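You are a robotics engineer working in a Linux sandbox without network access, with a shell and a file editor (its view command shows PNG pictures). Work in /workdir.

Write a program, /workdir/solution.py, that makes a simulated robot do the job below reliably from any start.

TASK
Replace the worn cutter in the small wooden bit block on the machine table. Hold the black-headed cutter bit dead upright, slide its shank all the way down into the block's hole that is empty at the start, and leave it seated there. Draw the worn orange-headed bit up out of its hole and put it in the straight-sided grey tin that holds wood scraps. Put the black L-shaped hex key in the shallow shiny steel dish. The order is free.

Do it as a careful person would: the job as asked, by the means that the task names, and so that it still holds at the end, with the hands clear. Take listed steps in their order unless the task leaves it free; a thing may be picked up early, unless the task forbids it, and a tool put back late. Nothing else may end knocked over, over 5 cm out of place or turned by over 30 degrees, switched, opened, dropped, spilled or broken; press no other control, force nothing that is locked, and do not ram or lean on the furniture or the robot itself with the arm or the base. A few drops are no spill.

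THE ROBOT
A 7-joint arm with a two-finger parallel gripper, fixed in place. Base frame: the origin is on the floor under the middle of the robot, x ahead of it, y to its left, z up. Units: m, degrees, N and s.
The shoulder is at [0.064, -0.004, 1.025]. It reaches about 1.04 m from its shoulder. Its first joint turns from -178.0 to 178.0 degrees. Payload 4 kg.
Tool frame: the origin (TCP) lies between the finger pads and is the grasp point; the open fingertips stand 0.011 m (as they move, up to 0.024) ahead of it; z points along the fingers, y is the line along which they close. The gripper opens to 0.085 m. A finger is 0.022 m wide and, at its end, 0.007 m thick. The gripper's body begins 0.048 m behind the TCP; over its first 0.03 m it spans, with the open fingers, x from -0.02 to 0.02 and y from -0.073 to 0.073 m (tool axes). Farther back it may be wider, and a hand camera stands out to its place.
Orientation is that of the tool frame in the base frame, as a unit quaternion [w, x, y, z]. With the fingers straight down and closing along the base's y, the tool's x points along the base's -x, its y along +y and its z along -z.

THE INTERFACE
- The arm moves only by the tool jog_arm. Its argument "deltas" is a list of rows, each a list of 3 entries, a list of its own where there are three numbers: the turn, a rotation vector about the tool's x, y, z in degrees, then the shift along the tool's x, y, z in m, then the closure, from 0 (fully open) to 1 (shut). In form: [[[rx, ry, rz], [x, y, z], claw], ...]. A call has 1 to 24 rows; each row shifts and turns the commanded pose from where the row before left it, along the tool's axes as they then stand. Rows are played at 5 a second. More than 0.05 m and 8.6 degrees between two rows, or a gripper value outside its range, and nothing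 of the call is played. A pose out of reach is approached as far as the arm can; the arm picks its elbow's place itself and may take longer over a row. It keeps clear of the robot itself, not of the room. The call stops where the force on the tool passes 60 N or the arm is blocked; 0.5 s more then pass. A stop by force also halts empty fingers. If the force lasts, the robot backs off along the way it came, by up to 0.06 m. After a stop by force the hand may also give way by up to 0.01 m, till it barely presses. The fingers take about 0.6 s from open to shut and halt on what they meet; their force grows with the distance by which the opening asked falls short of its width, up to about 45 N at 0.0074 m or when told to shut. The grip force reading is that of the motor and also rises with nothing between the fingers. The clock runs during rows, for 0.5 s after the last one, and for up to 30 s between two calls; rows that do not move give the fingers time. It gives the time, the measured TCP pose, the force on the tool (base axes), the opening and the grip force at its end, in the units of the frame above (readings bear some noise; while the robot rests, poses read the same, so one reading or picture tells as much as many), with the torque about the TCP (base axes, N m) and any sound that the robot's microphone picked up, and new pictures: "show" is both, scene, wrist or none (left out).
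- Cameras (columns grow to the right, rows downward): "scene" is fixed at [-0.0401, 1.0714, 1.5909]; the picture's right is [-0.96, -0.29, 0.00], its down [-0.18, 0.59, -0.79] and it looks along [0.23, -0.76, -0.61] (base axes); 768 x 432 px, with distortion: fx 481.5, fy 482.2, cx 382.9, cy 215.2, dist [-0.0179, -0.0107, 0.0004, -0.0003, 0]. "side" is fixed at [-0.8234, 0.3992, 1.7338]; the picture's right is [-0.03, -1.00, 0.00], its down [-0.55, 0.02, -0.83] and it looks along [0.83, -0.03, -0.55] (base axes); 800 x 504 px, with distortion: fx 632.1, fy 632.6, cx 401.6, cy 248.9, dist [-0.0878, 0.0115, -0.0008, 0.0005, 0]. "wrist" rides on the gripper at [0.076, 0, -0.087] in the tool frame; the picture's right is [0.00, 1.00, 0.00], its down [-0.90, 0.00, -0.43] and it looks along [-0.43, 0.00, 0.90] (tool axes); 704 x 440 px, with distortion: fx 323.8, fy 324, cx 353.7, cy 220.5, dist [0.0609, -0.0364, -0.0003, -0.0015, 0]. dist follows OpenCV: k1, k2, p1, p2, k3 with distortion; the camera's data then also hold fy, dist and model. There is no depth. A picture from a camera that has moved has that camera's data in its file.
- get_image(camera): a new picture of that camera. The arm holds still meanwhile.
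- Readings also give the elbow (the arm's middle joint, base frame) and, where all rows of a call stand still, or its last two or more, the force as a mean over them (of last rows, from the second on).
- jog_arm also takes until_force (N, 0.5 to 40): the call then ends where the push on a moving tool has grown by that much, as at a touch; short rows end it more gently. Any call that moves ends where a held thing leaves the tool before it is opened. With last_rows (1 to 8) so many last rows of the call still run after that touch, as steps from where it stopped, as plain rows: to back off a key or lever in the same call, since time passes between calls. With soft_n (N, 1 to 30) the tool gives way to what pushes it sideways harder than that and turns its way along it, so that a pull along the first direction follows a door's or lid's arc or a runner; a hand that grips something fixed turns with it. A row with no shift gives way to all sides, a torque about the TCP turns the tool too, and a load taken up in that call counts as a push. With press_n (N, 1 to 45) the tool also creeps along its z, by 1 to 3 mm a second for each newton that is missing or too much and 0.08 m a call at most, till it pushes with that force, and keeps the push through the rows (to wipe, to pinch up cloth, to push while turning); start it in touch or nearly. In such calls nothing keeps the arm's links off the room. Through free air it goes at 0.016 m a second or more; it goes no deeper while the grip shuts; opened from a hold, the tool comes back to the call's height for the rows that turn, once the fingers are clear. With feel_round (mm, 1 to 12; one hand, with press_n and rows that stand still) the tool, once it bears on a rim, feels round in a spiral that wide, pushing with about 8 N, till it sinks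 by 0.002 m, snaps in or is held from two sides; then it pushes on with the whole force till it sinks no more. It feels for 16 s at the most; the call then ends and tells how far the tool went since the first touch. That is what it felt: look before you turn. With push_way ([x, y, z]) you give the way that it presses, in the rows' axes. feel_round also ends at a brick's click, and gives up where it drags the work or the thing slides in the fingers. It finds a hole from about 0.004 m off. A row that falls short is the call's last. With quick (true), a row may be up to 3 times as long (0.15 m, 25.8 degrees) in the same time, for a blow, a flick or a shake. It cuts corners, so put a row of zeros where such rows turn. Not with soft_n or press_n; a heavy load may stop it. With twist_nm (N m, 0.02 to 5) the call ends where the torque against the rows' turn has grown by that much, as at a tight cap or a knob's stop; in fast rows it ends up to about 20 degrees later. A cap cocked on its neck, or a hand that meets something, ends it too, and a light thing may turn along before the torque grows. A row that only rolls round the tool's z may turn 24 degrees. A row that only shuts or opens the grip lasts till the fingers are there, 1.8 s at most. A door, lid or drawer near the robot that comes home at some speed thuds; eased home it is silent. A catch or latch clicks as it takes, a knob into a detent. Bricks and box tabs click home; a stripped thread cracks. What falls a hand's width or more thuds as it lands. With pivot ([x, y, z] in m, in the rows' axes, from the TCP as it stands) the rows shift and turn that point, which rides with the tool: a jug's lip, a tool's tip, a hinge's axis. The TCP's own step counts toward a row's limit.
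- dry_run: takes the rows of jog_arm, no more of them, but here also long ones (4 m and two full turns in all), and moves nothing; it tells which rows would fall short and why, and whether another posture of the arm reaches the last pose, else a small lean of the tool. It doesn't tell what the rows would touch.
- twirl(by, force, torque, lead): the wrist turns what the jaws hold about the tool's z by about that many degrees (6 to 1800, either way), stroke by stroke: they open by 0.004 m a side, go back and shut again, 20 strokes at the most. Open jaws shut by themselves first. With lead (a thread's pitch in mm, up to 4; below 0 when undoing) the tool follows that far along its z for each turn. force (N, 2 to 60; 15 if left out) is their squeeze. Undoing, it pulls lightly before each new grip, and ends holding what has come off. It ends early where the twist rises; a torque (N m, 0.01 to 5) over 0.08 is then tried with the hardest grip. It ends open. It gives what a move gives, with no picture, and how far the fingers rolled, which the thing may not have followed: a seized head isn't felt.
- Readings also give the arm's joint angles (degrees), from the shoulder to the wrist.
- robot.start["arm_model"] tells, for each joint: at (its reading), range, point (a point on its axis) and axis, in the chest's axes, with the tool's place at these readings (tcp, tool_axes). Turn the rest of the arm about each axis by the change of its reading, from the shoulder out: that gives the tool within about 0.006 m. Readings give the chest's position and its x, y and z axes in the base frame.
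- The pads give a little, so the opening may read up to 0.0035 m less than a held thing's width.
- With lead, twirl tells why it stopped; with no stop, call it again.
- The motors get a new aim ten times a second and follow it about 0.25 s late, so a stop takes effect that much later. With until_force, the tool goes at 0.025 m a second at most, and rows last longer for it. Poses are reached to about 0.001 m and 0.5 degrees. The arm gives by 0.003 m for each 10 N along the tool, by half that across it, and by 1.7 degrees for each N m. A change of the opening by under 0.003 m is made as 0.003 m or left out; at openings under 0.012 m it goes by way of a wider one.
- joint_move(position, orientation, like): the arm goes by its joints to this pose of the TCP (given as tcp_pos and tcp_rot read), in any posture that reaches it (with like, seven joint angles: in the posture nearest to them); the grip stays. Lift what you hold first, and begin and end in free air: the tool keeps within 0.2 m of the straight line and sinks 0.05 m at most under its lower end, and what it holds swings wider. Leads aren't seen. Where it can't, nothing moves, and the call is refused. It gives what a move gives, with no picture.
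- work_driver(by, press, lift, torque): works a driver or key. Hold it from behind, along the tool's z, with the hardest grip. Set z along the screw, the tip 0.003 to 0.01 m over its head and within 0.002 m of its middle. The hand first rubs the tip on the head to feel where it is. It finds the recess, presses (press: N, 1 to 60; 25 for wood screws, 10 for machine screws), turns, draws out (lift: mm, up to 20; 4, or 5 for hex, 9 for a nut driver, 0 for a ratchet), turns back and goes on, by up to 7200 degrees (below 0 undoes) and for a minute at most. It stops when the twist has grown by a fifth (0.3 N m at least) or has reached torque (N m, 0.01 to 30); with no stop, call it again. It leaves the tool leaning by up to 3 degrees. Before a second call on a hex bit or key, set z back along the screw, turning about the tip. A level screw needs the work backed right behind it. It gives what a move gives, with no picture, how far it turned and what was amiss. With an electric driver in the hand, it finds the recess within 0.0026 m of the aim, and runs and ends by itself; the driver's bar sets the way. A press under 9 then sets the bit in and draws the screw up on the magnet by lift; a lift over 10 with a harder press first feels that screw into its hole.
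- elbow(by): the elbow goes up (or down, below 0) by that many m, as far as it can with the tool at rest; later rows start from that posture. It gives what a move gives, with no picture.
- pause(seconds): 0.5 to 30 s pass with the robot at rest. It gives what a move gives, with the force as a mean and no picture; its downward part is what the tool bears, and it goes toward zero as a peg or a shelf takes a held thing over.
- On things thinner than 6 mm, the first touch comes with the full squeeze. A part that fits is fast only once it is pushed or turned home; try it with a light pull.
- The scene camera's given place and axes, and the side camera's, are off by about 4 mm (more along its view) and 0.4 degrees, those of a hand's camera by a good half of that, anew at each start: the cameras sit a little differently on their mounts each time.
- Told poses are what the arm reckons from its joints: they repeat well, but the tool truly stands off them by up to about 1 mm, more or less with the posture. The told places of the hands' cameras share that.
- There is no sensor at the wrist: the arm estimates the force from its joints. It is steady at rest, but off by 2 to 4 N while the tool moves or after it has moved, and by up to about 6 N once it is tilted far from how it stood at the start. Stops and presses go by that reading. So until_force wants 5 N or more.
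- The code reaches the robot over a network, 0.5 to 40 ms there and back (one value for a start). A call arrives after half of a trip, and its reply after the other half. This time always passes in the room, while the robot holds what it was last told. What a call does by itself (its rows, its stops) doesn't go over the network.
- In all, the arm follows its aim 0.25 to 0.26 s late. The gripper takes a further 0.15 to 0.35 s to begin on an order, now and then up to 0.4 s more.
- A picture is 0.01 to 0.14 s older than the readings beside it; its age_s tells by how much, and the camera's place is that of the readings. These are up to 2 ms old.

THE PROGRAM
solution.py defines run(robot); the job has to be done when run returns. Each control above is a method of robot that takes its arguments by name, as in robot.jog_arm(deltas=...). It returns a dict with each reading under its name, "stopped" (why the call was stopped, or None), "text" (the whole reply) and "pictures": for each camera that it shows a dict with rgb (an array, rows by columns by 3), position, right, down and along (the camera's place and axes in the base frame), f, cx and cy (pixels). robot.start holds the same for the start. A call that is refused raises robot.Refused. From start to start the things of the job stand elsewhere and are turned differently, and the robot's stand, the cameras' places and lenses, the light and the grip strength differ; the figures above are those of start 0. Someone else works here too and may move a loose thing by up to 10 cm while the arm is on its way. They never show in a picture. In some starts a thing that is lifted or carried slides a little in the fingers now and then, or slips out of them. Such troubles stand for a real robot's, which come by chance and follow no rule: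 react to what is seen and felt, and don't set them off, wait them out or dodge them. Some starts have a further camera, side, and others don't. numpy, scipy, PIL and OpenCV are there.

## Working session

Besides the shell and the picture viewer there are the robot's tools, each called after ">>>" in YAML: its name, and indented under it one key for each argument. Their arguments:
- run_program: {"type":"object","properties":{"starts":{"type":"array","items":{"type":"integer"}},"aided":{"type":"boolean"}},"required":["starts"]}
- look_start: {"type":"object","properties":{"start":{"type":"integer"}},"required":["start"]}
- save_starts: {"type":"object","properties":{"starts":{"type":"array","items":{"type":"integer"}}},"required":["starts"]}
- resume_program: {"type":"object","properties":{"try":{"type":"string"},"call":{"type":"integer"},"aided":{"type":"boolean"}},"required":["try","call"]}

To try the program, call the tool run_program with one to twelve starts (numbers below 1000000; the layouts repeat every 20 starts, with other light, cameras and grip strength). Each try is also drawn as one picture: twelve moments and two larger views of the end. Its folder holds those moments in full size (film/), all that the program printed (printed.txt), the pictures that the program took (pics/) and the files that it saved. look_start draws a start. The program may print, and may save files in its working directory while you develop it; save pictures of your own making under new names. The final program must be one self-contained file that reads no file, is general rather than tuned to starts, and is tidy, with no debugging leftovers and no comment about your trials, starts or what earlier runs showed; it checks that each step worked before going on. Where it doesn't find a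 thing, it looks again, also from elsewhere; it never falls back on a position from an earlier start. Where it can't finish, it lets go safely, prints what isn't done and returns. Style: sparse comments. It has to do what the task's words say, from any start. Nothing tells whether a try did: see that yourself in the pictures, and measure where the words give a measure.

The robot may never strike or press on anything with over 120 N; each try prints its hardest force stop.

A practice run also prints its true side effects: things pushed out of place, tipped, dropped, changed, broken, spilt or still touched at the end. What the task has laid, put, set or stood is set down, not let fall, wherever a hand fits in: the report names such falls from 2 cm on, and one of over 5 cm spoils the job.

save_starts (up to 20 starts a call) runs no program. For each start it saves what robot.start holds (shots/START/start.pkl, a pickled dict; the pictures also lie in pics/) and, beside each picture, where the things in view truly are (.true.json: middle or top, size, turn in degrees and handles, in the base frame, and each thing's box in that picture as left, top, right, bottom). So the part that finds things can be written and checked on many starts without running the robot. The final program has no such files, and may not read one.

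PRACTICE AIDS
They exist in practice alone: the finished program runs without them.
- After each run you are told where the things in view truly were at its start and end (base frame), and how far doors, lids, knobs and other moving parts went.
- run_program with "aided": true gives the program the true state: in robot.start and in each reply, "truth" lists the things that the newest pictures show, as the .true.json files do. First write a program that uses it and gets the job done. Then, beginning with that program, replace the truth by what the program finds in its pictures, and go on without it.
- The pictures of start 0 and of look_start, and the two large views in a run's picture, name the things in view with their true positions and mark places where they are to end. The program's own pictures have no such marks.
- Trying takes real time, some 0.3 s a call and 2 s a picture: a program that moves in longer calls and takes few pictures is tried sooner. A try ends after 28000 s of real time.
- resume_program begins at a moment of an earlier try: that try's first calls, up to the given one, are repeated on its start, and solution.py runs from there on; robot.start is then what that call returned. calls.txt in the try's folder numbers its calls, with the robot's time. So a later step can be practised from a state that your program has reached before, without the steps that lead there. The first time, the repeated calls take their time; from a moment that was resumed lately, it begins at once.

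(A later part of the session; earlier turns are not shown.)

View /workdir/runs/020_start1001/film.png

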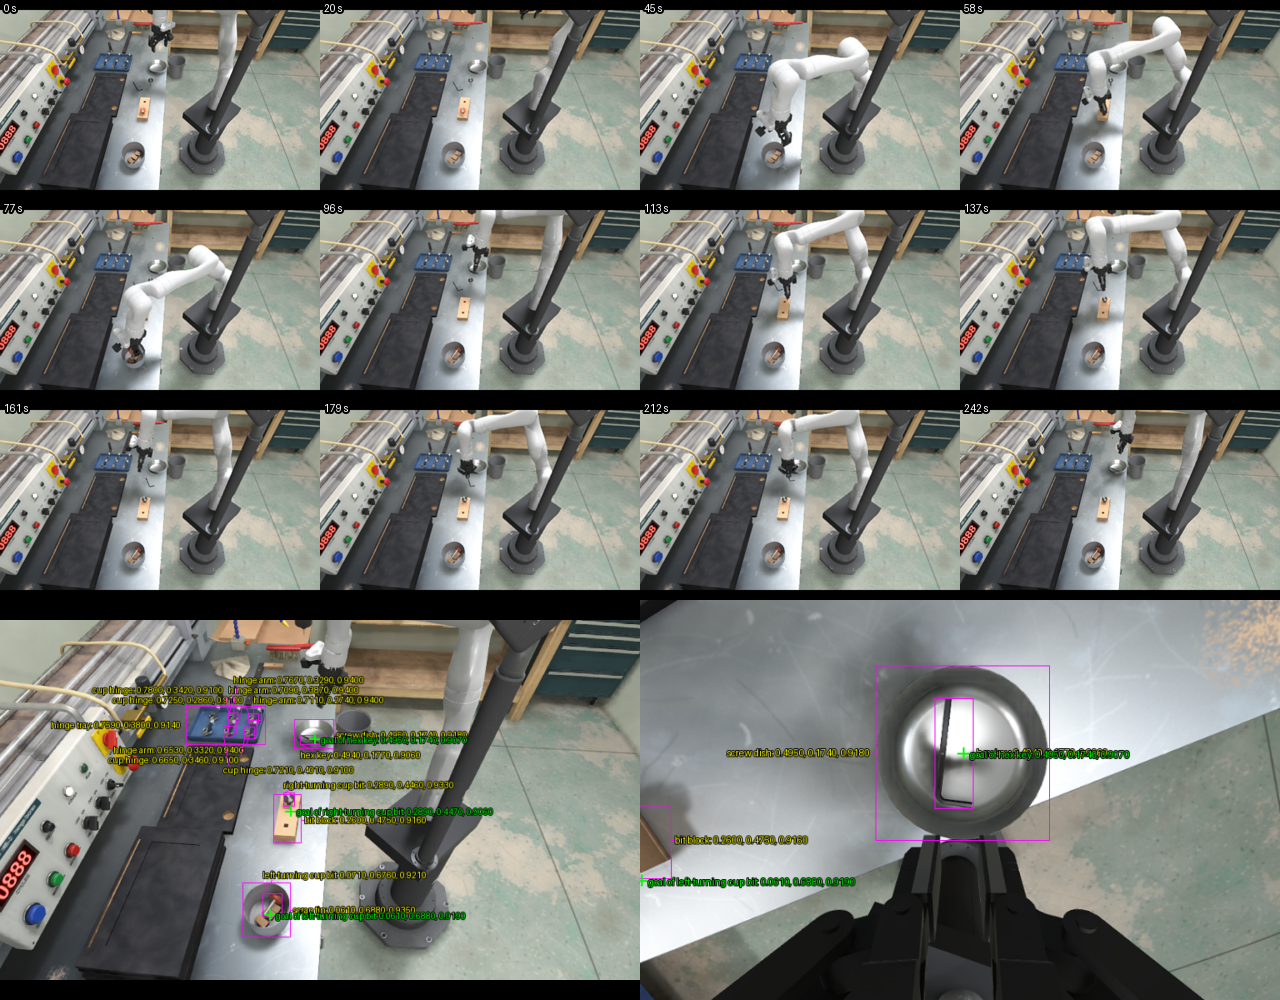

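>>> run_program:
  starts: [1020,1042,1063,1084,1105,1126,1147,1168,1189,1210]

```text
start 1020: the program ran to its end; ended at 282 s after 140 calls; force stops 0; side effects: none; picture: runs/021_start1020/film.png
truly, at the start (base frame, m): right-turning cup bit middle [0.344, 0.423, 0.927], turned 2.0 degrees; right hole of the bit block top [0.231, 0.504, 0.906], turned -45.0 degrees; left-turning cup bit middle [0.175, 0.561, 0.933], turned -45.0 degrees; scrap tin middle [0.05, 0.647, 0.935], turned -64.0 degrees; hex key middle [0.481, 0.404, 0.902], turned 149.0 degrees; screw dish middle [0.46, 0.209, 0.918], turned 104.0 degrees; bit block middle [0.203, 0.532, 0.916], turned -45.0 degrees; scrap block middle [0.057, 0.624, 0.91], turned -144.0 degrees; scrap block middle [0.05, 0.647, 0.91], turned -152.0 degrees; scrap block middle [0.043, 0.67, 0.91], turned -160.0 degrees
truly, at the end (base frame, m): right-turning cup bit middle [0.23, 0.505, 0.933], turned -147.0 degrees; right hole of the bit block top [0.231, 0.504, 0.906], turned -45.0 degrees; left-turning cup bit middle [0.049, 0.645, 0.921], turned -71.0 degrees; scrap tin middle [0.05, 0.647, 0.935], turned -64.0 degrees; hex key middle [0.462, 0.211, 0.906], turned 30.0 degrees; screw dish middle [0.46, 0.209, 0.918], turned 104.0 degrees; hinge arm middle [0.596, 0.39, 0.94], turned to -0.0 degrees (shut 0.0, open 100.0); hinge arm middle [0.654, 0.331, 0.94], turned to -0.0 degrees (shut 0.0, open 100.0); cup hinge middle [0.608, 0.403, 0.91], turned -43.0 degrees; cup hinge middle [0.668, 0.344, 0.91], turned -48.0 degrees; hinge arm middle [0.651, 0.444, 0.94], turned to -0.0 degrees (shut 0.0, open 100.0); hinge arm middle [0.71, 0.386, 0.94], turned to -0.0 degrees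 (shut 0.0, open 100.0); cup hinge middle [0.663, 0.458, 0.91], turned -41.0 degrees; cup hinge middle [0.723, 0.399, 0.91], turned -45.0 degrees; drill bit middle [0.775, -0.003, 1.119], turned to 0.0 degrees (shut 0.0, open 360.0); hinge tray middle [0.701, 0.437, 0.914], turned -45.0 degrees
truly, parts that move: hinge arm turns from 0 (shut) to 100 (open) degrees: -0 at the start, -0 to -0 on the way, -0 at the end; hinge arm turns from 0 (shut) to 100 (open) degrees: -0 at the start, -0 to -0 on the way, -0 at the end; hinge arm turns from 0 (shut) to 100 (open) degrees: -0 at the start, -0 to -0 on the way, -0 at the end; drill head slides from 0 (shut) to 192 (open) mm: -0 at the start, -0 to -0 on the way, -0 at the end; drill bit turns from 0 (shut) to 360 (open) degrees: 0 at the start, 0 to 0 on the way, 0 at the end; hinge arm turns from 0 (shut) to 100 (open) degrees: -0 at the start, -0 to -0 on the way, -0 at the end; gauge needle turns from 0 (shut) to 270 (open) degrees: 162 at the start, 162 to 162 on the way, 162 at the end; emergency stop button slides from 0 (shut) to 12 (open) mm: 0 at the start, 0 to 0 on the way, 0 at the end
Done: the new bit is seated, the worn bit is in the tin and the hex key is in the dish.

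start 1042: the program ran to its end; ended at 229 s after 125 calls; force stops 0; side effects: none; picture: runs/021_start1042/film.png
truly, at the start (base frame, m): right-turning cup bit middle [0.448, 0.237, 0.927], turned 127.0 degrees; right hole of the bit block top [0.52, 0.225, 0.906], turned -90.0 degrees; left-turning cup bit middle [0.52, 0.305, 0.933], turned -90.0 degrees; scrap tin middle [0.511, 0.624, 0.935], turned -28.0 degrees; hex key middle [0.638, -0.042, 0.902], turned 89.0 degrees; screw dish middle [0.489, -0.109, 0.918], turned 10.0 degrees; hinge arm middle [0.697, -0.114, 0.94], turned to -0.0 degrees (shut 0.0, open 100.0); hinge arm middle [0.697, -0.196, 0.94], turned to -0.0 degrees (shut 0.0, open 100.0)
truly, at the end (base frame, m): right-turning cup bit middle [0.519, 0.225, 0.933], turned 122.0 degrees; right hole of the bit block top [0.52, 0.225, 0.906], turned -90.0 degrees; left-turning cup bit middle [0.496, 0.597, 0.931], turned 51.0 degrees; scrap tin middle [0.509, 0.619, 0.935], turned -28.0 degrees; hex key middle [0.489, -0.107, 0.906], turned 165.0 degrees; screw dish middle [0.489, -0.109, 0.918], turned 10.0 degrees; hinge arm middle [0.697, -0.114, 0.94], turned to -0.0 degrees (shut 0.0, open 100.0); hinge arm middle [0.697, -0.196, 0.94], turned to -0.0 degrees (shut 0.0, open 100.0); cup hinge middle [0.715, -0.113, 0.91], turned -88.0 degrees; cup hinge middle [0.715, -0.197, 0.91], turned -93.0 degrees; hinge arm middle [0.775, -0.114, 0.94], turned to -0.0 degrees (shut 0.0, open 100.0); hinge arm middle [0.775, -0.197, 0.94], turned to -0.0 degrees (shut 0.0, open 100.0); cup hinge middle [0.793, -0.113, 0.91], turned -86.0 degrees; cup hinge middle [0.793, -0.197, 0.91], turned -90.0 degrees; hinge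 tray middle [0.805, -0.155, 0.914], turned -90.0 degrees; bit block middle [0.52, 0.265, 0.916], turned -90.0 degrees
truly, parts that move: hinge arm turns from 0 (shut) to 100 (open) degrees: -0 at the start, -0 to -0 on the way, -0 at the end; hinge arm turns from 0 (shut) to 100 (open) degrees: -0 at the start, -0 to -0 on the way, -0 at the end; drill head slides from 0 (shut) to 192 (open) mm: -0 at the start, -0 to -0 on the way, -0 at the end; drill bit turns from 0 (shut) to 360 (open) degrees: 0 at the start, 0 to 0 on the way, 0 at the end; hinge arm turns from 0 (shut) to 100 (open) degrees: -0 at the start, -0 to -0 on the way, -0 at the end; hinge arm turns from 0 (shut) to 100 (open) degrees: -0 at the start, -0 to -0 on the way, -0 at the end; hinge arm turns from 0 (shut) to 100 (open) degrees: -0 at the start, -0 to -0 on the way, -0 at the end; second cup bit turns from 0 (shut) to 360 (open) degrees: 0 at the start, 0 to 0 on the way, 0 at the end
Done: the new bit is seated, the worn bit is in the tin and the hex key is in the dish.

start 1063: the program ran to its end; ended at 209 s after 108 calls; force stops 0; side effects: none; picture: runs/021_start1063/film.png
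truly, at the start (base frame, m): right-turning cup bit middle [0.361, 0.116, 0.927], turned -165.0 degrees; right hole of the bit block top [0.366, 0.21, 0.906], turned -90.0 degrees; left-turning cup bit middle [0.366, 0.29, 0.933], turned -90.0 degrees; scrap tin middle [0.433, 0.557, 0.935], turned 174.0 degrees; hex key middle [0.445, 0.032, 0.902], turned -122.0 degrees; screw dish middle [0.393, -0.263, 0.918], turned 12.0 degrees; bit block middle [0.366, 0.25, 0.916], turned -90.0 degrees; hinge arm middle [0.543, -0.129, 0.94], turned to -0.0 degrees (shut 0.0, open 100.0); cup hinge middle [0.561, -0.128, 0.91], turned -88.0 degrees; bored door panel middle [0.636, 0.135, 0.909], turned -89.0 degrees; hinge arm middle [0.621, -0.129, 0.94], turned to -0.0 degrees (shut 0.0, open 100.0); hinge arm middle [0.543, -0.211, 0.94], turned to -0.0 degrees (shut 0.0, open 100.0)
truly, at the end (base frame, m): right-turning cup bit middle [0.365, 0.21, 0.933], turned -150.0 degrees; right hole of the bit block top [0.366, 0.21, 0.906], turned -90.0 degrees; left-turning cup bit middle [0.43, 0.563, 0.923], turned -20.0 degrees; scrap tin middle [0.433, 0.557, 0.935], turned 174.0 degrees; hex key middle [0.392, -0.261, 0.906], turned 150.0 degrees; screw dish middle [0.393, -0.263, 0.918], turned 12.0 degrees; hinge arm middle [0.543, -0.211, 0.94], turned to -0.0 degrees (shut 0.0, open 100.0); hinge arm middle [0.543, -0.129, 0.94], turned to -0.0 degrees (shut 0.0, open 100.0); cup hinge middle [0.561, -0.212, 0.91], turned -93.0 degrees; cup hinge middle [0.561, -0.128, 0.91], turned -88.0 degrees; hinge arm middle [0.621, -0.212, 0.94], turned to -0.0 degrees (shut 0.0, open 100.0); hinge arm middle [0.621, -0.129, 0.94], turned to -0.0 degrees (shut 0.0, open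 100.0); cup hinge middle [0.639, -0.212, 0.91], turned -90.0 degrees; hinge tray middle [0.651, -0.17, 0.914], turned -90.0 degrees; cup hinge middle [0.639, -0.128, 0.91], turned -86.0 degrees; hinge arm middle [0.699, -0.213, 0.94], turned to -0.0 degrees (shut 0.0, open 100.0)
truly, parts that move: hinge arm turns from 0 (shut) to 100 (open) degrees: -0 at the start, -0 to -0 on the way, -0 at the end; hinge arm turns from 0 (shut) to 100 (open) degrees: -0 at the start, -0 to -0 on the way, -0 at the end; hinge arm turns from 0 (shut) to 100 (open) degrees: -0 at the start, -0 to -0 on the way, -0 at the end; hinge arm turns from 0 (shut) to 100 (open) degrees: -0 at the start, -0 to -0 on the way, -0 at the end; hinge arm turns from 0 (shut) to 100 (open) degrees: -0 at the start, -0 to -0 on the way, -0 at the end; hinge arm turns from 0 (shut) to 100 (open) degrees: -0 at the start, -0 to -0 on the way, -0 at the end; hinge arm turns from 0 (shut) to 100 (open) degrees: -0 at the start, -0 to -0 on the way, -0 at the end; mains switch turns from 0 (shut) to 90 (open) degrees: 90 at the start, 90 to 90 on the way, 90 at the end
Done: the new bit is seated, the worn bit is in the tin and the hex key is in the dish.

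start 1084: the program ran to its end; ended at 257 s after 127 calls; force stops 0; side effects: none; picture: runs/021_start1084/film.png
truly, at the start (base frame, m): right-turning cup bit middle [0.461, -0.011, 0.927], turned -20.0 degrees; right hole of the bit block top [0.47, 0.167, 0.906], turned -90.0 degrees; left-turning cup bit middle [0.47, 0.247, 0.933], turned -90.0 degrees; scrap tin middle [0.41, 0.369, 0.935], turned 165.0 degrees; hex key middle [0.462, 0.071, 0.902], turned 37.0 degrees; screw dish middle [0.44, -0.209, 0.918], turned -168.0 degrees; bit block middle [0.47, 0.207, 0.916], turned -90.0 degrees; scrap block middle [0.432, 0.359, 0.91], turned 69.0 degrees; scrap block middle [0.41, 0.369, 0.91], turned 77.0 degrees; scrap block middle [0.388, 0.379, 0.91], turned 85.0 degrees; hinge arm middle [0.647, -0.172, 0.94], turned to -0.0 degrees (shut 0.0, open 100.0); bored door panel middle [0.74, 0.092, 0.909], turned -89.0 degrees
truly, at the end (base frame, m): right-turning cup bit middle [0.47, 0.168, 0.933], turned -150.0 degrees; right hole of the bit block top [0.47, 0.167, 0.906], turned -90.0 degrees; left-turning cup bit middle [0.407, 0.386, 0.921], turned -38.0 degrees; scrap tin middle [0.41, 0.369, 0.935], turned 165.0 degrees; hex key middle [0.442, -0.204, 0.906], turned -30.0 degrees; screw dish middle [0.44, -0.209, 0.918], turned -168.0 degrees; hinge arm middle [0.647, -0.172, 0.94], turned to -0.0 degrees (shut 0.0, open 100.0); hinge arm middle [0.647, -0.254, 0.94], turned to -0.0 degrees (shut 0.0, open 100.0); cup hinge middle [0.665, -0.171, 0.91], turned -88.0 degrees; cup hinge middle [0.665, -0.255, 0.91], turned -93.0 degrees; hinge arm middle [0.725, -0.172, 0.94], turned to -0.0 degrees (shut 0.0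, open 100.0); hinge arm middle [0.725, -0.255, 0.94], turned to -0.0 degrees (shut 0.0, open 100.0); cup hinge middle [0.743, -0.171, 0.91], turned -86.0 degrees; cup hinge middle [0.743, -0.255, 0.91], turned -90.0 degrees; hinge tray middle [0.755, -0.213, 0.914], turned -90.0 degrees; hinge arm middle [0.803, -0.171, 0.94], turned to -0.0 degrees (shut 0.0, open 100.0)
truly, parts that move: hinge arm turns from 0 (shut) to 100 (open) degrees: -0 at the start, -0 to -0 on the way, -0 at the end; hinge arm turns from 0 (shut) to 100 (open) degrees: -0 at the start, -0 to -0 on the way, -0 at the end; hinge arm turns from 0 (shut) to 100 (open) degrees: -0 at the start, -0 to -0 on the way, -0 at the end; hinge arm turns from 0 (shut) to 100 (open) degrees: -0 at the start, -0 to -0 on the way, -0 at the end; drill head slides from 0 (shut) to 192 (open) mm: -0 at the start, -0 to -0 on the way, -0 at the end; drill bit turns from 0 (shut) to 360 (open) degrees: 0 at the start, 0 to 0 on the way, 0 at the end; mains switch turns from 0 (shut) to 90 (open) degrees: 90 at the start, 90 to 90 on the way, 90 at the end; air valve lever turns from 0 (shut) to 90 (open) degrees: 90 at the start, 90 to 90 on the way, 90 at the end
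Done: the new bit is seated, the worn bit is in the tin and the hex key is in the dish.

start 1105: the program ran to its end; ended at 208 s after 108 calls; force stops 0; side effects: none; picture: runs/021_start1105/film.png
truly, at the start (base frame, m): right-turning cup bit middle [0.507, 0.176, 0.927], turned -56.0 degrees; right hole of the bit block top [0.422, 0.31, 0.906], turned -90.0 degrees; left-turning cup bit middle [0.422, 0.39, 0.933], turned -90.0 degrees; scrap tin middle [0.395, 0.529, 0.935], turned 81.0 degrees; hex key middle [0.387, 0.175, 0.902], turned 65.0 degrees; screw dish middle [0.448, -0.149, 0.918], turned -7.0 degrees; hinge arm middle [0.599, -0.029, 0.94], turned to -0.0 degrees (shut 0.0, open 100.0); hinge arm middle [0.599, -0.111, 0.94], turned to -0.0 degrees (shut 0.0, open 100.0); cup hinge middle [0.617, -0.028, 0.91], turned -88.0 degrees; bit block middle [0.422, 0.35, 0.916], turned -90.0 degrees; hinge arm middle [0.677, -0.029, 0.94], turned to -0.0 degrees (shut 0.0, open 100.0); cup hinge middle [0.617, -0.112, 0.91], turned -93.0 degrees
truly, at the end (base frame, m): right-turning cup bit middle [0.421, 0.309, 0.933], turned -37.0 degrees; right hole of the bit block top [0.422, 0.31, 0.906], turned -90.0 degrees; left-turning cup bit middle [0.391, 0.524, 0.921], turned -131.0 degrees; scrap tin middle [0.395, 0.529, 0.935], turned 81.0 degrees; hex key middle [0.444, -0.145, 0.906], turned 15.0 degrees; screw dish middle [0.448, -0.149, 0.918], turned -7.0 degrees; hinge arm middle [0.599, -0.111, 0.94], turned to -0.0 degrees (shut 0.0, open 100.0); hinge arm middle [0.599, -0.029, 0.94], turned to -0.0 degrees (shut 0.0, open 100.0); cup hinge middle [0.617, -0.112, 0.91], turned -93.0 degrees; cup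 hinge middle [0.617, -0.028, 0.91], turned -88.0 degrees; hinge arm middle [0.677, -0.112, 0.94], turned to -0.0 degrees (shut 0.0, open 100.0); hinge arm middle [0.677, -0.029, 0.94], turned to -0.0 degrees (shut 0.0, open 100.0); cup hinge middle [0.695, -0.112, 0.91], turned -90.0 degrees; cup hinge middle [0.695, -0.028, 0.91], turned -86.0 degrees; hinge tray middle [0.707, -0.07, 0.914], turned -90.0 degrees; hinge arm middle [0.755, -0.113, 0.94], turned to -0.0 degrees (shut 0.0, open 100.0)
truly, parts that move: hinge arm turns from 0 (shut) to 100 (open) degrees: -0 at the start, -0 to -0 on the way, -0 at the end; hinge arm turns from 0 (shut) to 100 (open) degrees: -0 at the start, -0 to -0 on the way, -0 at the end; hinge arm turns from 0 (shut) to 100 (open) degrees: -0 at the start, -0 to -0 on the way, -0 at the end; drill head slides from 0 (shut) to 192 (open) mm: -0 at the start, -0 to -0 on the way, -0 at the end; drill bit turns from 0 (shut) to 360 (open) degrees: 0 at the start, 0 to 0 on the way, 0 at the end; hinge arm turns from 0 (shut) to 100 (open) degrees: -0 at the start, -0 to -0 on the way, -0 at the end; hinge arm turns from 0 (shut) to 100 (open) degrees: -0 at the start, -0 to -0 on the way, -0 at the end; hinge arm turns from 0 (shut) to 100 (open) degrees: -0 at the start, -0 to -0 on the way, -0 at the end
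Done: the new bit is seated, the worn bit is in the tin and the hex key is in the dish.

start 1126: the program ran to its end; ended at 209 s after 110 calls; force stops 0; side effects: none; picture: runs/021_start1126/film.png
truly, at the start (base frame, m): right-turning cup bit middle [0.422, 0.028, 0.927], turned 146.0 degrees; right hole of the bit block top [0.42, 0.156, 0.906], turned -90.0 degrees; left-turning cup bit middle [0.42, 0.236, 0.933], turned -90.0 degrees; scrap tin middle [0.369, 0.44, 0.935], turned -139.0 degrees; hex key middle [0.365, 0.002, 0.902], turned 94.0 degrees; screw dish middle [0.407, -0.215, 0.918], turned -117.0 degrees; hinge arm middle [0.597, -0.183, 0.94], turned to -0.0 degrees (shut 0.0, open 100.0); hinge arm middle [0.597, -0.265, 0.94], turned to -0.0 degrees (shut 0.0, open 100.0); cup hinge middle [0.615, -0.182, 0.91], turned -88.0 degrees; cup hinge middle [0.615, -0.266, 0.91], turned -93.0 degrees; hinge arm middle [0.675, -0.183, 0.94], turned to -0.0 degrees (shut 0.0, open 100.0); hinge arm middle [0.675, -0.266, 0.94], turned to -0.0 degrees (shut 0.0, open 100.0); cup hinge middle [0.693, -0.182, 0.91], turned -86.0 degrees; cup hinge middle [0.693, -0.266, 0.91], turned -90.0 degrees; hinge tray middle [0.705, -0.224, 0.914], turned -90.0 degrees; hinge arm middle [0.753, -0.182, 0.94], turned to -0.0 degrees (shut 0.0, open 100.0)
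truly, at the end (base frame, m): right-turning cup bit middle [0.42, 0.156, 0.933], turned 161.0 degrees; right hole of the bit block top [0.42, 0.156, 0.906], turned -90.0 degrees; left-turning cup bit middle [0.35, 0.441, 0.921], turned -165.0 degrees; scrap tin middle [0.369, 0.441, 0.935], turned -139.0 degrees; hex key middle [0.406, -0.212, 0.906], turned 134.0 degrees; screw dish middle [0.407, -0.215, 0.918], turned -117.0 degrees; hinge arm middle [0.597, -0.183, 0.94], turned to -0.0 degrees (shut 0.0, open 100.0); hinge arm middle [0.597, -0.265, 0.94], turned to -0.0 degrees (shut 0.0, open 100.0); cup hinge middle [0.615, -0.182, 0.91], turned -88.0 degrees; cup hinge middle [0.615, -0.266, 0.91], turned -93.0 degrees; hinge arm middle [0.675, -0.183, 0.94], turned to -0.0 degrees (shut 0.0, open 100.0); hinge arm middle [0.675, -0.266, 0.94], turned to -0.0 degrees (shut 0.0, open 100.0); cup hinge middle [0.693, -0.182, 0.91], turned -86.0 degrees; cup hinge middle [0.693, -0.266, 0.91], turned -90.0 degrees; hinge tray middle [0.705, -0.224, 0.914], turned -90.0 degrees; hinge arm middle [0.753, -0.182, 0.94], turned to -0.0 degrees (shut 0.0, open 100.0)
truly, parts that move: hinge arm turns from 0 (shut) to 100 (open) degrees: -0 at the start, -0 to -0 on the way, -0 at the end; hinge arm turns from 0 (shut) to 100 (open) degrees: -0 at the start, -0 to -0 on the way, -0 at the end; hinge arm turns from 0 (shut) to 100 (open) degrees: -0 at the start, -0 to -0 on the way, -0 at the end; hinge arm turns from 0 (shut) to 100 (open) degrees: -0 at the start, -0 to -0 on the way, -0 at the end; hinge arm turns from 0 (shut) to 100 (open) degrees: -0 at the start, -0 to -0 on the way, -0 at the end; drill head slides from 0 (shut) to 192 (open) mm: -0 at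 the start, -0 to -0 on the way, -0 at the end; air valve lever turns from 0 (shut) to 90 (open) degrees: 90 at the start, 90 to 90 on the way, 90 at the end; mains switch turns from 0 (shut) to 90 (open) degrees: 90 at the start, 90 to 90 on the way, 90 at the end
Done: the new bit is seated, the worn bit is in the tin and the hex key is in the dish.

start 1147: the program ran to its end; ended at 200 s after 108 calls; force stops 0; side effects: none; picture: runs/021_start1147/film.png
truly, at the start (base frame, m): right-turning cup bit middle [0.334, 0.27, 0.927], turned -138.0 degrees; right hole of the bit block top [0.232, 0.433, 0.906], turned -45.0 degrees; left-turning cup bit middle [0.175, 0.489, 0.933], turned -45.0 degrees; scrap tin middle [0.124, 0.596, 0.935], turned -53.0 degrees; hex key middle [0.339, 0.39, 0.902], turned -77.0 degrees; screw dish middle [0.498, 0.13, 0.918], turned -145.0 degrees; bit block middle [0.204, 0.461, 0.916], turned -45.0 degrees; hinge arm middle [0.596, 0.318, 0.94], turned to -0.0 degrees (shut 0.0, open 100.0)
truly, at the end (base frame, m): right-turning cup bit middle [0.232, 0.431, 0.933], turned -118.0 degrees; right hole of the bit block top [0.232, 0.433, 0.906], turned -45.0 degrees; left-turning cup bit middle [0.129, 0.601, 0.923], turned -61.0 degrees; scrap tin middle [0.124, 0.596, 0.935], turned -53.0 degrees; hex key middle [0.497, 0.132, 0.906], turned -165.0 degrees; screw dish middle [0.498, 0.13, 0.918], turned -145.0 degrees; hinge arm middle [0.655, 0.26, 0.94], turned to -0.0 degrees (shut 0.0, open 100.0); hinge arm middle [0.596, 0.318, 0.94], turned to -0.0 degrees (shut 0.0, open 100.0); cup hinge middle [0.668, 0.272, 0.91], turned -48.0 degrees; cup hinge middle [0.609, 0.332,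 0.91], turned -43.0 degrees; hinge arm middle [0.71, 0.314, 0.94], turned to -0.0 degrees (shut 0.0, open 100.0); hinge arm middle [0.652, 0.373, 0.94], turned to -0.0 degrees (shut 0.0, open 100.0); drill bit middle [0.775, -0.074, 1.119], turned to 0.0 degrees (shut 0.0, open 360.0); cup hinge middle [0.723, 0.327, 0.91], turned -45.0 degrees; cup hinge middle [0.664, 0.387, 0.91], turned -41.0 degrees; hinge tray middle [0.702, 0.366, 0.914], turned -45.0 degrees
truly, parts that move: hinge arm turns from 0 (shut) to 100 (open) degrees: -0 at the start, -0 to -0 on the way, -0 at the end; hinge arm turns from 0 (shut) to 100 (open) degrees: -0 at the start, -0 to -0 on the way, -0 at the end; hinge arm turns from 0 (shut) to 100 (open) degrees: -0 at the start, -0 to -0 on the way, -0 at the end; hinge arm turns from 0 (shut) to 100 (open) degrees: -0 at the start, -0 to -0 on the way, -0 at the end; drill head slides from 0 (shut) to 192 (open) mm: -0 at the start, -0 to -0 on the way, -0 at the end; drill bit turns from 0 (shut) to 360 (open) degrees: 0 at the start, 0 to 0 on the way, 0 at the end; third depth wheel turns from 0 (shut) to 180 (open) degrees: 180 at the start, 180 to 180 on the way, 180 at the end; hinge arm turns from 0 (shut) to 100 (open) degrees: -0 at the start, -0 to -0 on the way, -0 at the end
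Done: the new bit is seated, the worn bit is in the tin and the hex key is in the dish.

start 1168: the program ran to its end; ended at 196 s after 107 calls; force stops 0; side effects: none; picture: runs/021_start1168/film.png
truly, at the start (base frame, m): right-turning cup bit middle [0.389, 0.448, 0.927], turned 30.0 degrees; right hole of the bit block top [0.199, 0.496, 0.906], turned -45.0 degrees; left-turning cup bit middle [0.143, 0.553, 0.933], turned -45.0 degrees; scrap tin middle [0.088, 0.668, 0.935], turned -59.0 degrees; hex key middle [0.322, 0.408, 0.902], turned -49.0 degrees; screw dish middle [0.518, 0.24, 0.918], turned 108.0 degrees; bit block middle [0.171, 0.525, 0.916], turned -45.0 degrees; scrap block middle [0.097, 0.646, 0.91], turned -139.0 degrees; scrap block middle [0.088, 0.668, 0.91], turned -147.0 degrees; scrap block middle [0.079, 0.691, 0.91], turned -155.0 degrees
truly, at the end (base frame, m): right-turning cup bit middle [0.199, 0.495, 0.933], turned 56.0 degrees; right hole of the bit block top [0.199, 0.496, 0.906], turned -45.0 degrees; left-turning cup bit middle [0.086, 0.666, 0.921], turned -68.0 degrees; scrap tin middle [0.088, 0.668, 0.935], turned -59.0 degrees; hex key middle [0.518, 0.238, 0.906], turned -149.0 degrees; screw dish middle [0.52, 0.236, 0.918], turned 108.0 degrees; hinge arm middle [0.622, 0.324, 0.94], turned to -0.0 degrees (shut 0.0, open 100.0); hinge arm middle [0.564, 0.382, 0.94], turned to -0.0 degrees (shut 0.0, open 100.0); cup hinge middle [0.636, 0.336, 0.91], turned -48.0 degrees; cup hinge middle [0.576, 0.395, 0.91], turned -43.0 degrees; hinge arm middle [0.678, 0.378, 0.94], turned to -0.0 degrees (shut 0.0, open 100.0); hinge arm middle [0.619, 0.437, 0.94], turned to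 -0.0 degrees (shut 0.0, open 100.0); cup hinge middle [0.691, 0.391, 0.91], turned -45.0 degrees; cup hinge middle [0.631, 0.45, 0.91], turned -41.0 degrees; hinge tray middle [0.67, 0.429, 0.914], turned -45.0 degrees; hinge arm middle [0.734, 0.433, 0.94], turned to -0.0 degrees (shut 0.0, open 100.0)
truly, parts that move: hinge arm turns from 0 (shut) to 100 (open) degrees: -0 at the start, -0 to -0 on the way, -0 at the end; hinge arm turns from 0 (shut) to 100 (open) degrees: -0 at the start, -0 to -0 on the way, -0 at the end; drill head slides from 0 (shut) to 192 (open) mm: -0 at the start, -0 to -0 on the way, -0 at the end; drill bit turns from 0 (shut) to 360 (open) degrees: 0 at the start, 0 to 0 on the way, 0 at the end; hinge arm turns from 0 (shut) to 100 (open) degrees: -0 at the start, -0 to -0 on the way, -0 at the end; hinge arm turns from 0 (shut) to 100 (open) degrees: -0 at the start, -0 to -0 on the way, -0 at the end; hinge arm turns from 0 (shut) to 100 (open) degrees: -0 at the start, -0 to -0 on the way, -0 at the end; hinge arm turns from 0 (shut) to 100 (open) degrees: -0 at the start, -0 to -0 on the way, -0 at the end
Done: the new bit is seated, the worn bit is in the tin and the hex key is in the dish.

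start 1189: the program ran to its end; ended at 201 s after 114 calls; force stops 0; side effects: none; picture: runs/021_start1189/film.png
truly, at the start (base frame, m): right-turning cup bit middle [0.204, 0.316, 0.927], turned 68.0 degrees; right hole of the bit block top [0.224, 0.441, 0.906], turned -45.0 degrees; left-turning cup bit middle [0.167, 0.497, 0.933], turned -45.0 degrees; scrap tin middle [0.001, 0.651, 0.935], turned -110.0 degrees; hex key middle [0.441, 0.323, 0.902], turned 22.0 degrees; screw dish middle [0.511, 0.132, 0.918], turned 112.0 degrees; hinge arm middle [0.588, 0.326, 0.94], turned to -0.0 degrees (shut 0.0, open 100.0)
truly, at the end (base frame, m): right-turning cup bit middle [0.223, 0.441, 0.933], turned 68.0 degrees; right hole of the bit block top [0.224, 0.441, 0.906], turned -45.0 degrees; left-turning cup bit middle [-0.001, 0.633, 0.921], turned 10.0 degrees; scrap tin middle [0.002, 0.646, 0.935], turned -110.0 degrees; hex key middle [0.51, 0.137, 0.906], turned 15.0 degrees; screw dish middle [0.511, 0.132, 0.918], turned 112.0 degrees; hinge arm middle [0.647, 0.268, 0.94], turned to -0.0 degrees (shut 0.0, open 100.0); hinge arm middle [0.588, 0.326, 0.94], turned to -0.0 degrees (shut 0.0, open 100.0); cup hinge middle [0.66, 0.28, 0.91], turned -48.0 degrees; cup hinge middle [0.601, 0.34, 0.91], turned -43.0 degrees; hinge arm middle [0.703, 0.322, 0.94], turned to -0.0 degrees (shut 0.0, open 100.0); hinge arm middle [0.644, 0.381, 0.94], turned to -0.0 degrees (shut 0.0, open 100.0); cup hinge middle [0.715, 0.335, 0.91], turned -45.0 degrees; cup hinge middle [0.656, 0.395, 0.91], turned -41.0 degrees; hinge tray middle [0.694, 0.374, 0.914], turned -45.0 degrees; hinge arm middle [0.758, 0.377, 0.94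], turned to -0.0 degrees (shut 0.0, open 100.0)
truly, parts that move: hinge arm turns from 0 (shut) to 100 (open) degrees: -0 at the start, -0 to -0 on the way, -0 at the end; hinge arm turns from 0 (shut) to 100 (open) degrees: -0 at the start, -0 to -0 on the way, -0 at the end; hinge arm turns from 0 (shut) to 100 (open) degrees: -0 at the start, -0 to -0 on the way, -0 at the end; hinge arm turns from 0 (shut) to 100 (open) degrees: -0 at the start, -0 to -0 on the way, -0 at the end; mains switch turns from 0 (shut) to 90 (open) degrees: 90 at the start, 90 to 90 on the way, 90 at the end; emergency stop button slides from 0 (shut) to 12 (open) mm: 0 at the start, 0 to 0 on the way, 0 at the end; air valve lever turns from 0 (shut) to 90 (open) degrees: 90 at the start, 90 to 90 on the way, 90 at the end; pressure knob turns from 0 (shut) to 180 (open) degrees: 120 at the start, 120 to 120 on the way, 120 at the end
Done: the new bit is seated, the worn bit is in the tin and the hex key is in the dish.

start 1210: the program ran to its end; ended at 251 s after 135 calls; force stops 0; side effects: none; picture: runs/021_start1210/film.png
truly, at the start (base frame, m): right-turning cup bit middle [0.268, 0.059, 0.927], turned -155.0 degrees; right hole of the bit block top [0.37, 0.209, 0.906], turned -90.0 degrees; left-turning cup bit middle [0.37, 0.289, 0.933], turned -90.0 degrees; scrap tin middle [0.413, 0.475, 0.935], turned -17.0 degrees; hex key middle [0.459, 0.152, 0.902], turned -111.0 degrees; screw dish middle [0.397, -0.157, 0.918], turned 57.0 degrees; bit block middle [0.37, 0.249, 0.916], turned -90.0 degrees; scrap block middle [0.391, 0.486, 0.91], turned -113.0 degrees; scrap block middle [0.413, 0.475, 0.91], turned -105.0 degrees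; scrap block middle [0.435, 0.464, 0.91], turned -97.0 degrees
truly, at the end (base frame, m): right-turning cup bit middle [0.369, 0.208, 0.933], turned -140.0 degrees; right hole of the bit block top [0.37, 0.209, 0.906], turned -90.0 degrees; left-turning cup bit middle [0.396, 0.481, 0.915], turned 124.0 degrees; scrap tin middle [0.412, 0.475, 0.935], turned -17.0 degrees; hex key middle [0.399, -0.152, 0.906], turned -30.0 degrees; screw dish middle [0.397, -0.157, 0.918], turned 57.0 degrees; hinge arm middle [0.547, -0.13, 0.94], turned to -0.0 degrees (shut 0.0, open 100.0); hinge arm middle [0.547, -0.212, 0.94], turned to -0.0 degrees (shut 0.0, open 100.0); cup hinge middle [0.565, -0.129, 0.91], turned -88.0 degrees; cup hinge middle [0.565, -0.213, 0.91], turned -93.0 degrees; hinge arm middle [0.625, -0.13, 0.94], turned to -0.0 degrees (shut 0.0, open 100.0); hinge arm middle [0.625, -0.213, 0.94], turned to -0.0 degrees (shut 0.0, open 100.0); cup hinge middle [0.643, -0.129, 0.91], turned -86.0 degrees; cup hinge middle [0.643, -0.213, 0.91], turned -90.0 degrees; hinge tray middle [0.655, -0.171, 0.914], turned -90.0 degrees; hinge arm middle [0.703, -0.129, 0.94], turned to -0.0 degrees (shut 0.0, open 100.0)
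truly, parts that move: air valve lever turns from 0 (shut) to 90 (open) degrees: 90 at the start, 90 to 90 on the way, 90 at the end; mains switch turns from 0 (shut) to 90 (open) degrees: 90 at the start, 90 to 90 on the way, 90 at the end; emergency stop button slides from 0 (shut) to 12 (open) mm: 0 at the start, 0 to 0 on the way, 0 at the end; hinge arm turns from 0 (shut) to 100 (open) degrees: -0 at the start, -0 to -0 on the way, -0 at the end; hinge arm turns from 0 (shut) to 100 (open) degrees: -0 at the start, -0 to -0 on the way, -0 at the end; hinge arm turns from 0 (shut) to 100 (open) degrees: -0 at the start, -0 to -0 on the way, -0 at the end; hinge arm turns from 0 (shut) to 100 (open) degrees: -0 at the start, -0 to -0 on the way, -0 at the end; pressure knob turns from 0 (shut) to 180 (open) degrees: 120 at the start, 120 to 120 on the way, 120 at the end
Done: the new bit is seated, the worn bit is in the tin and the hex key is in the dish.
```

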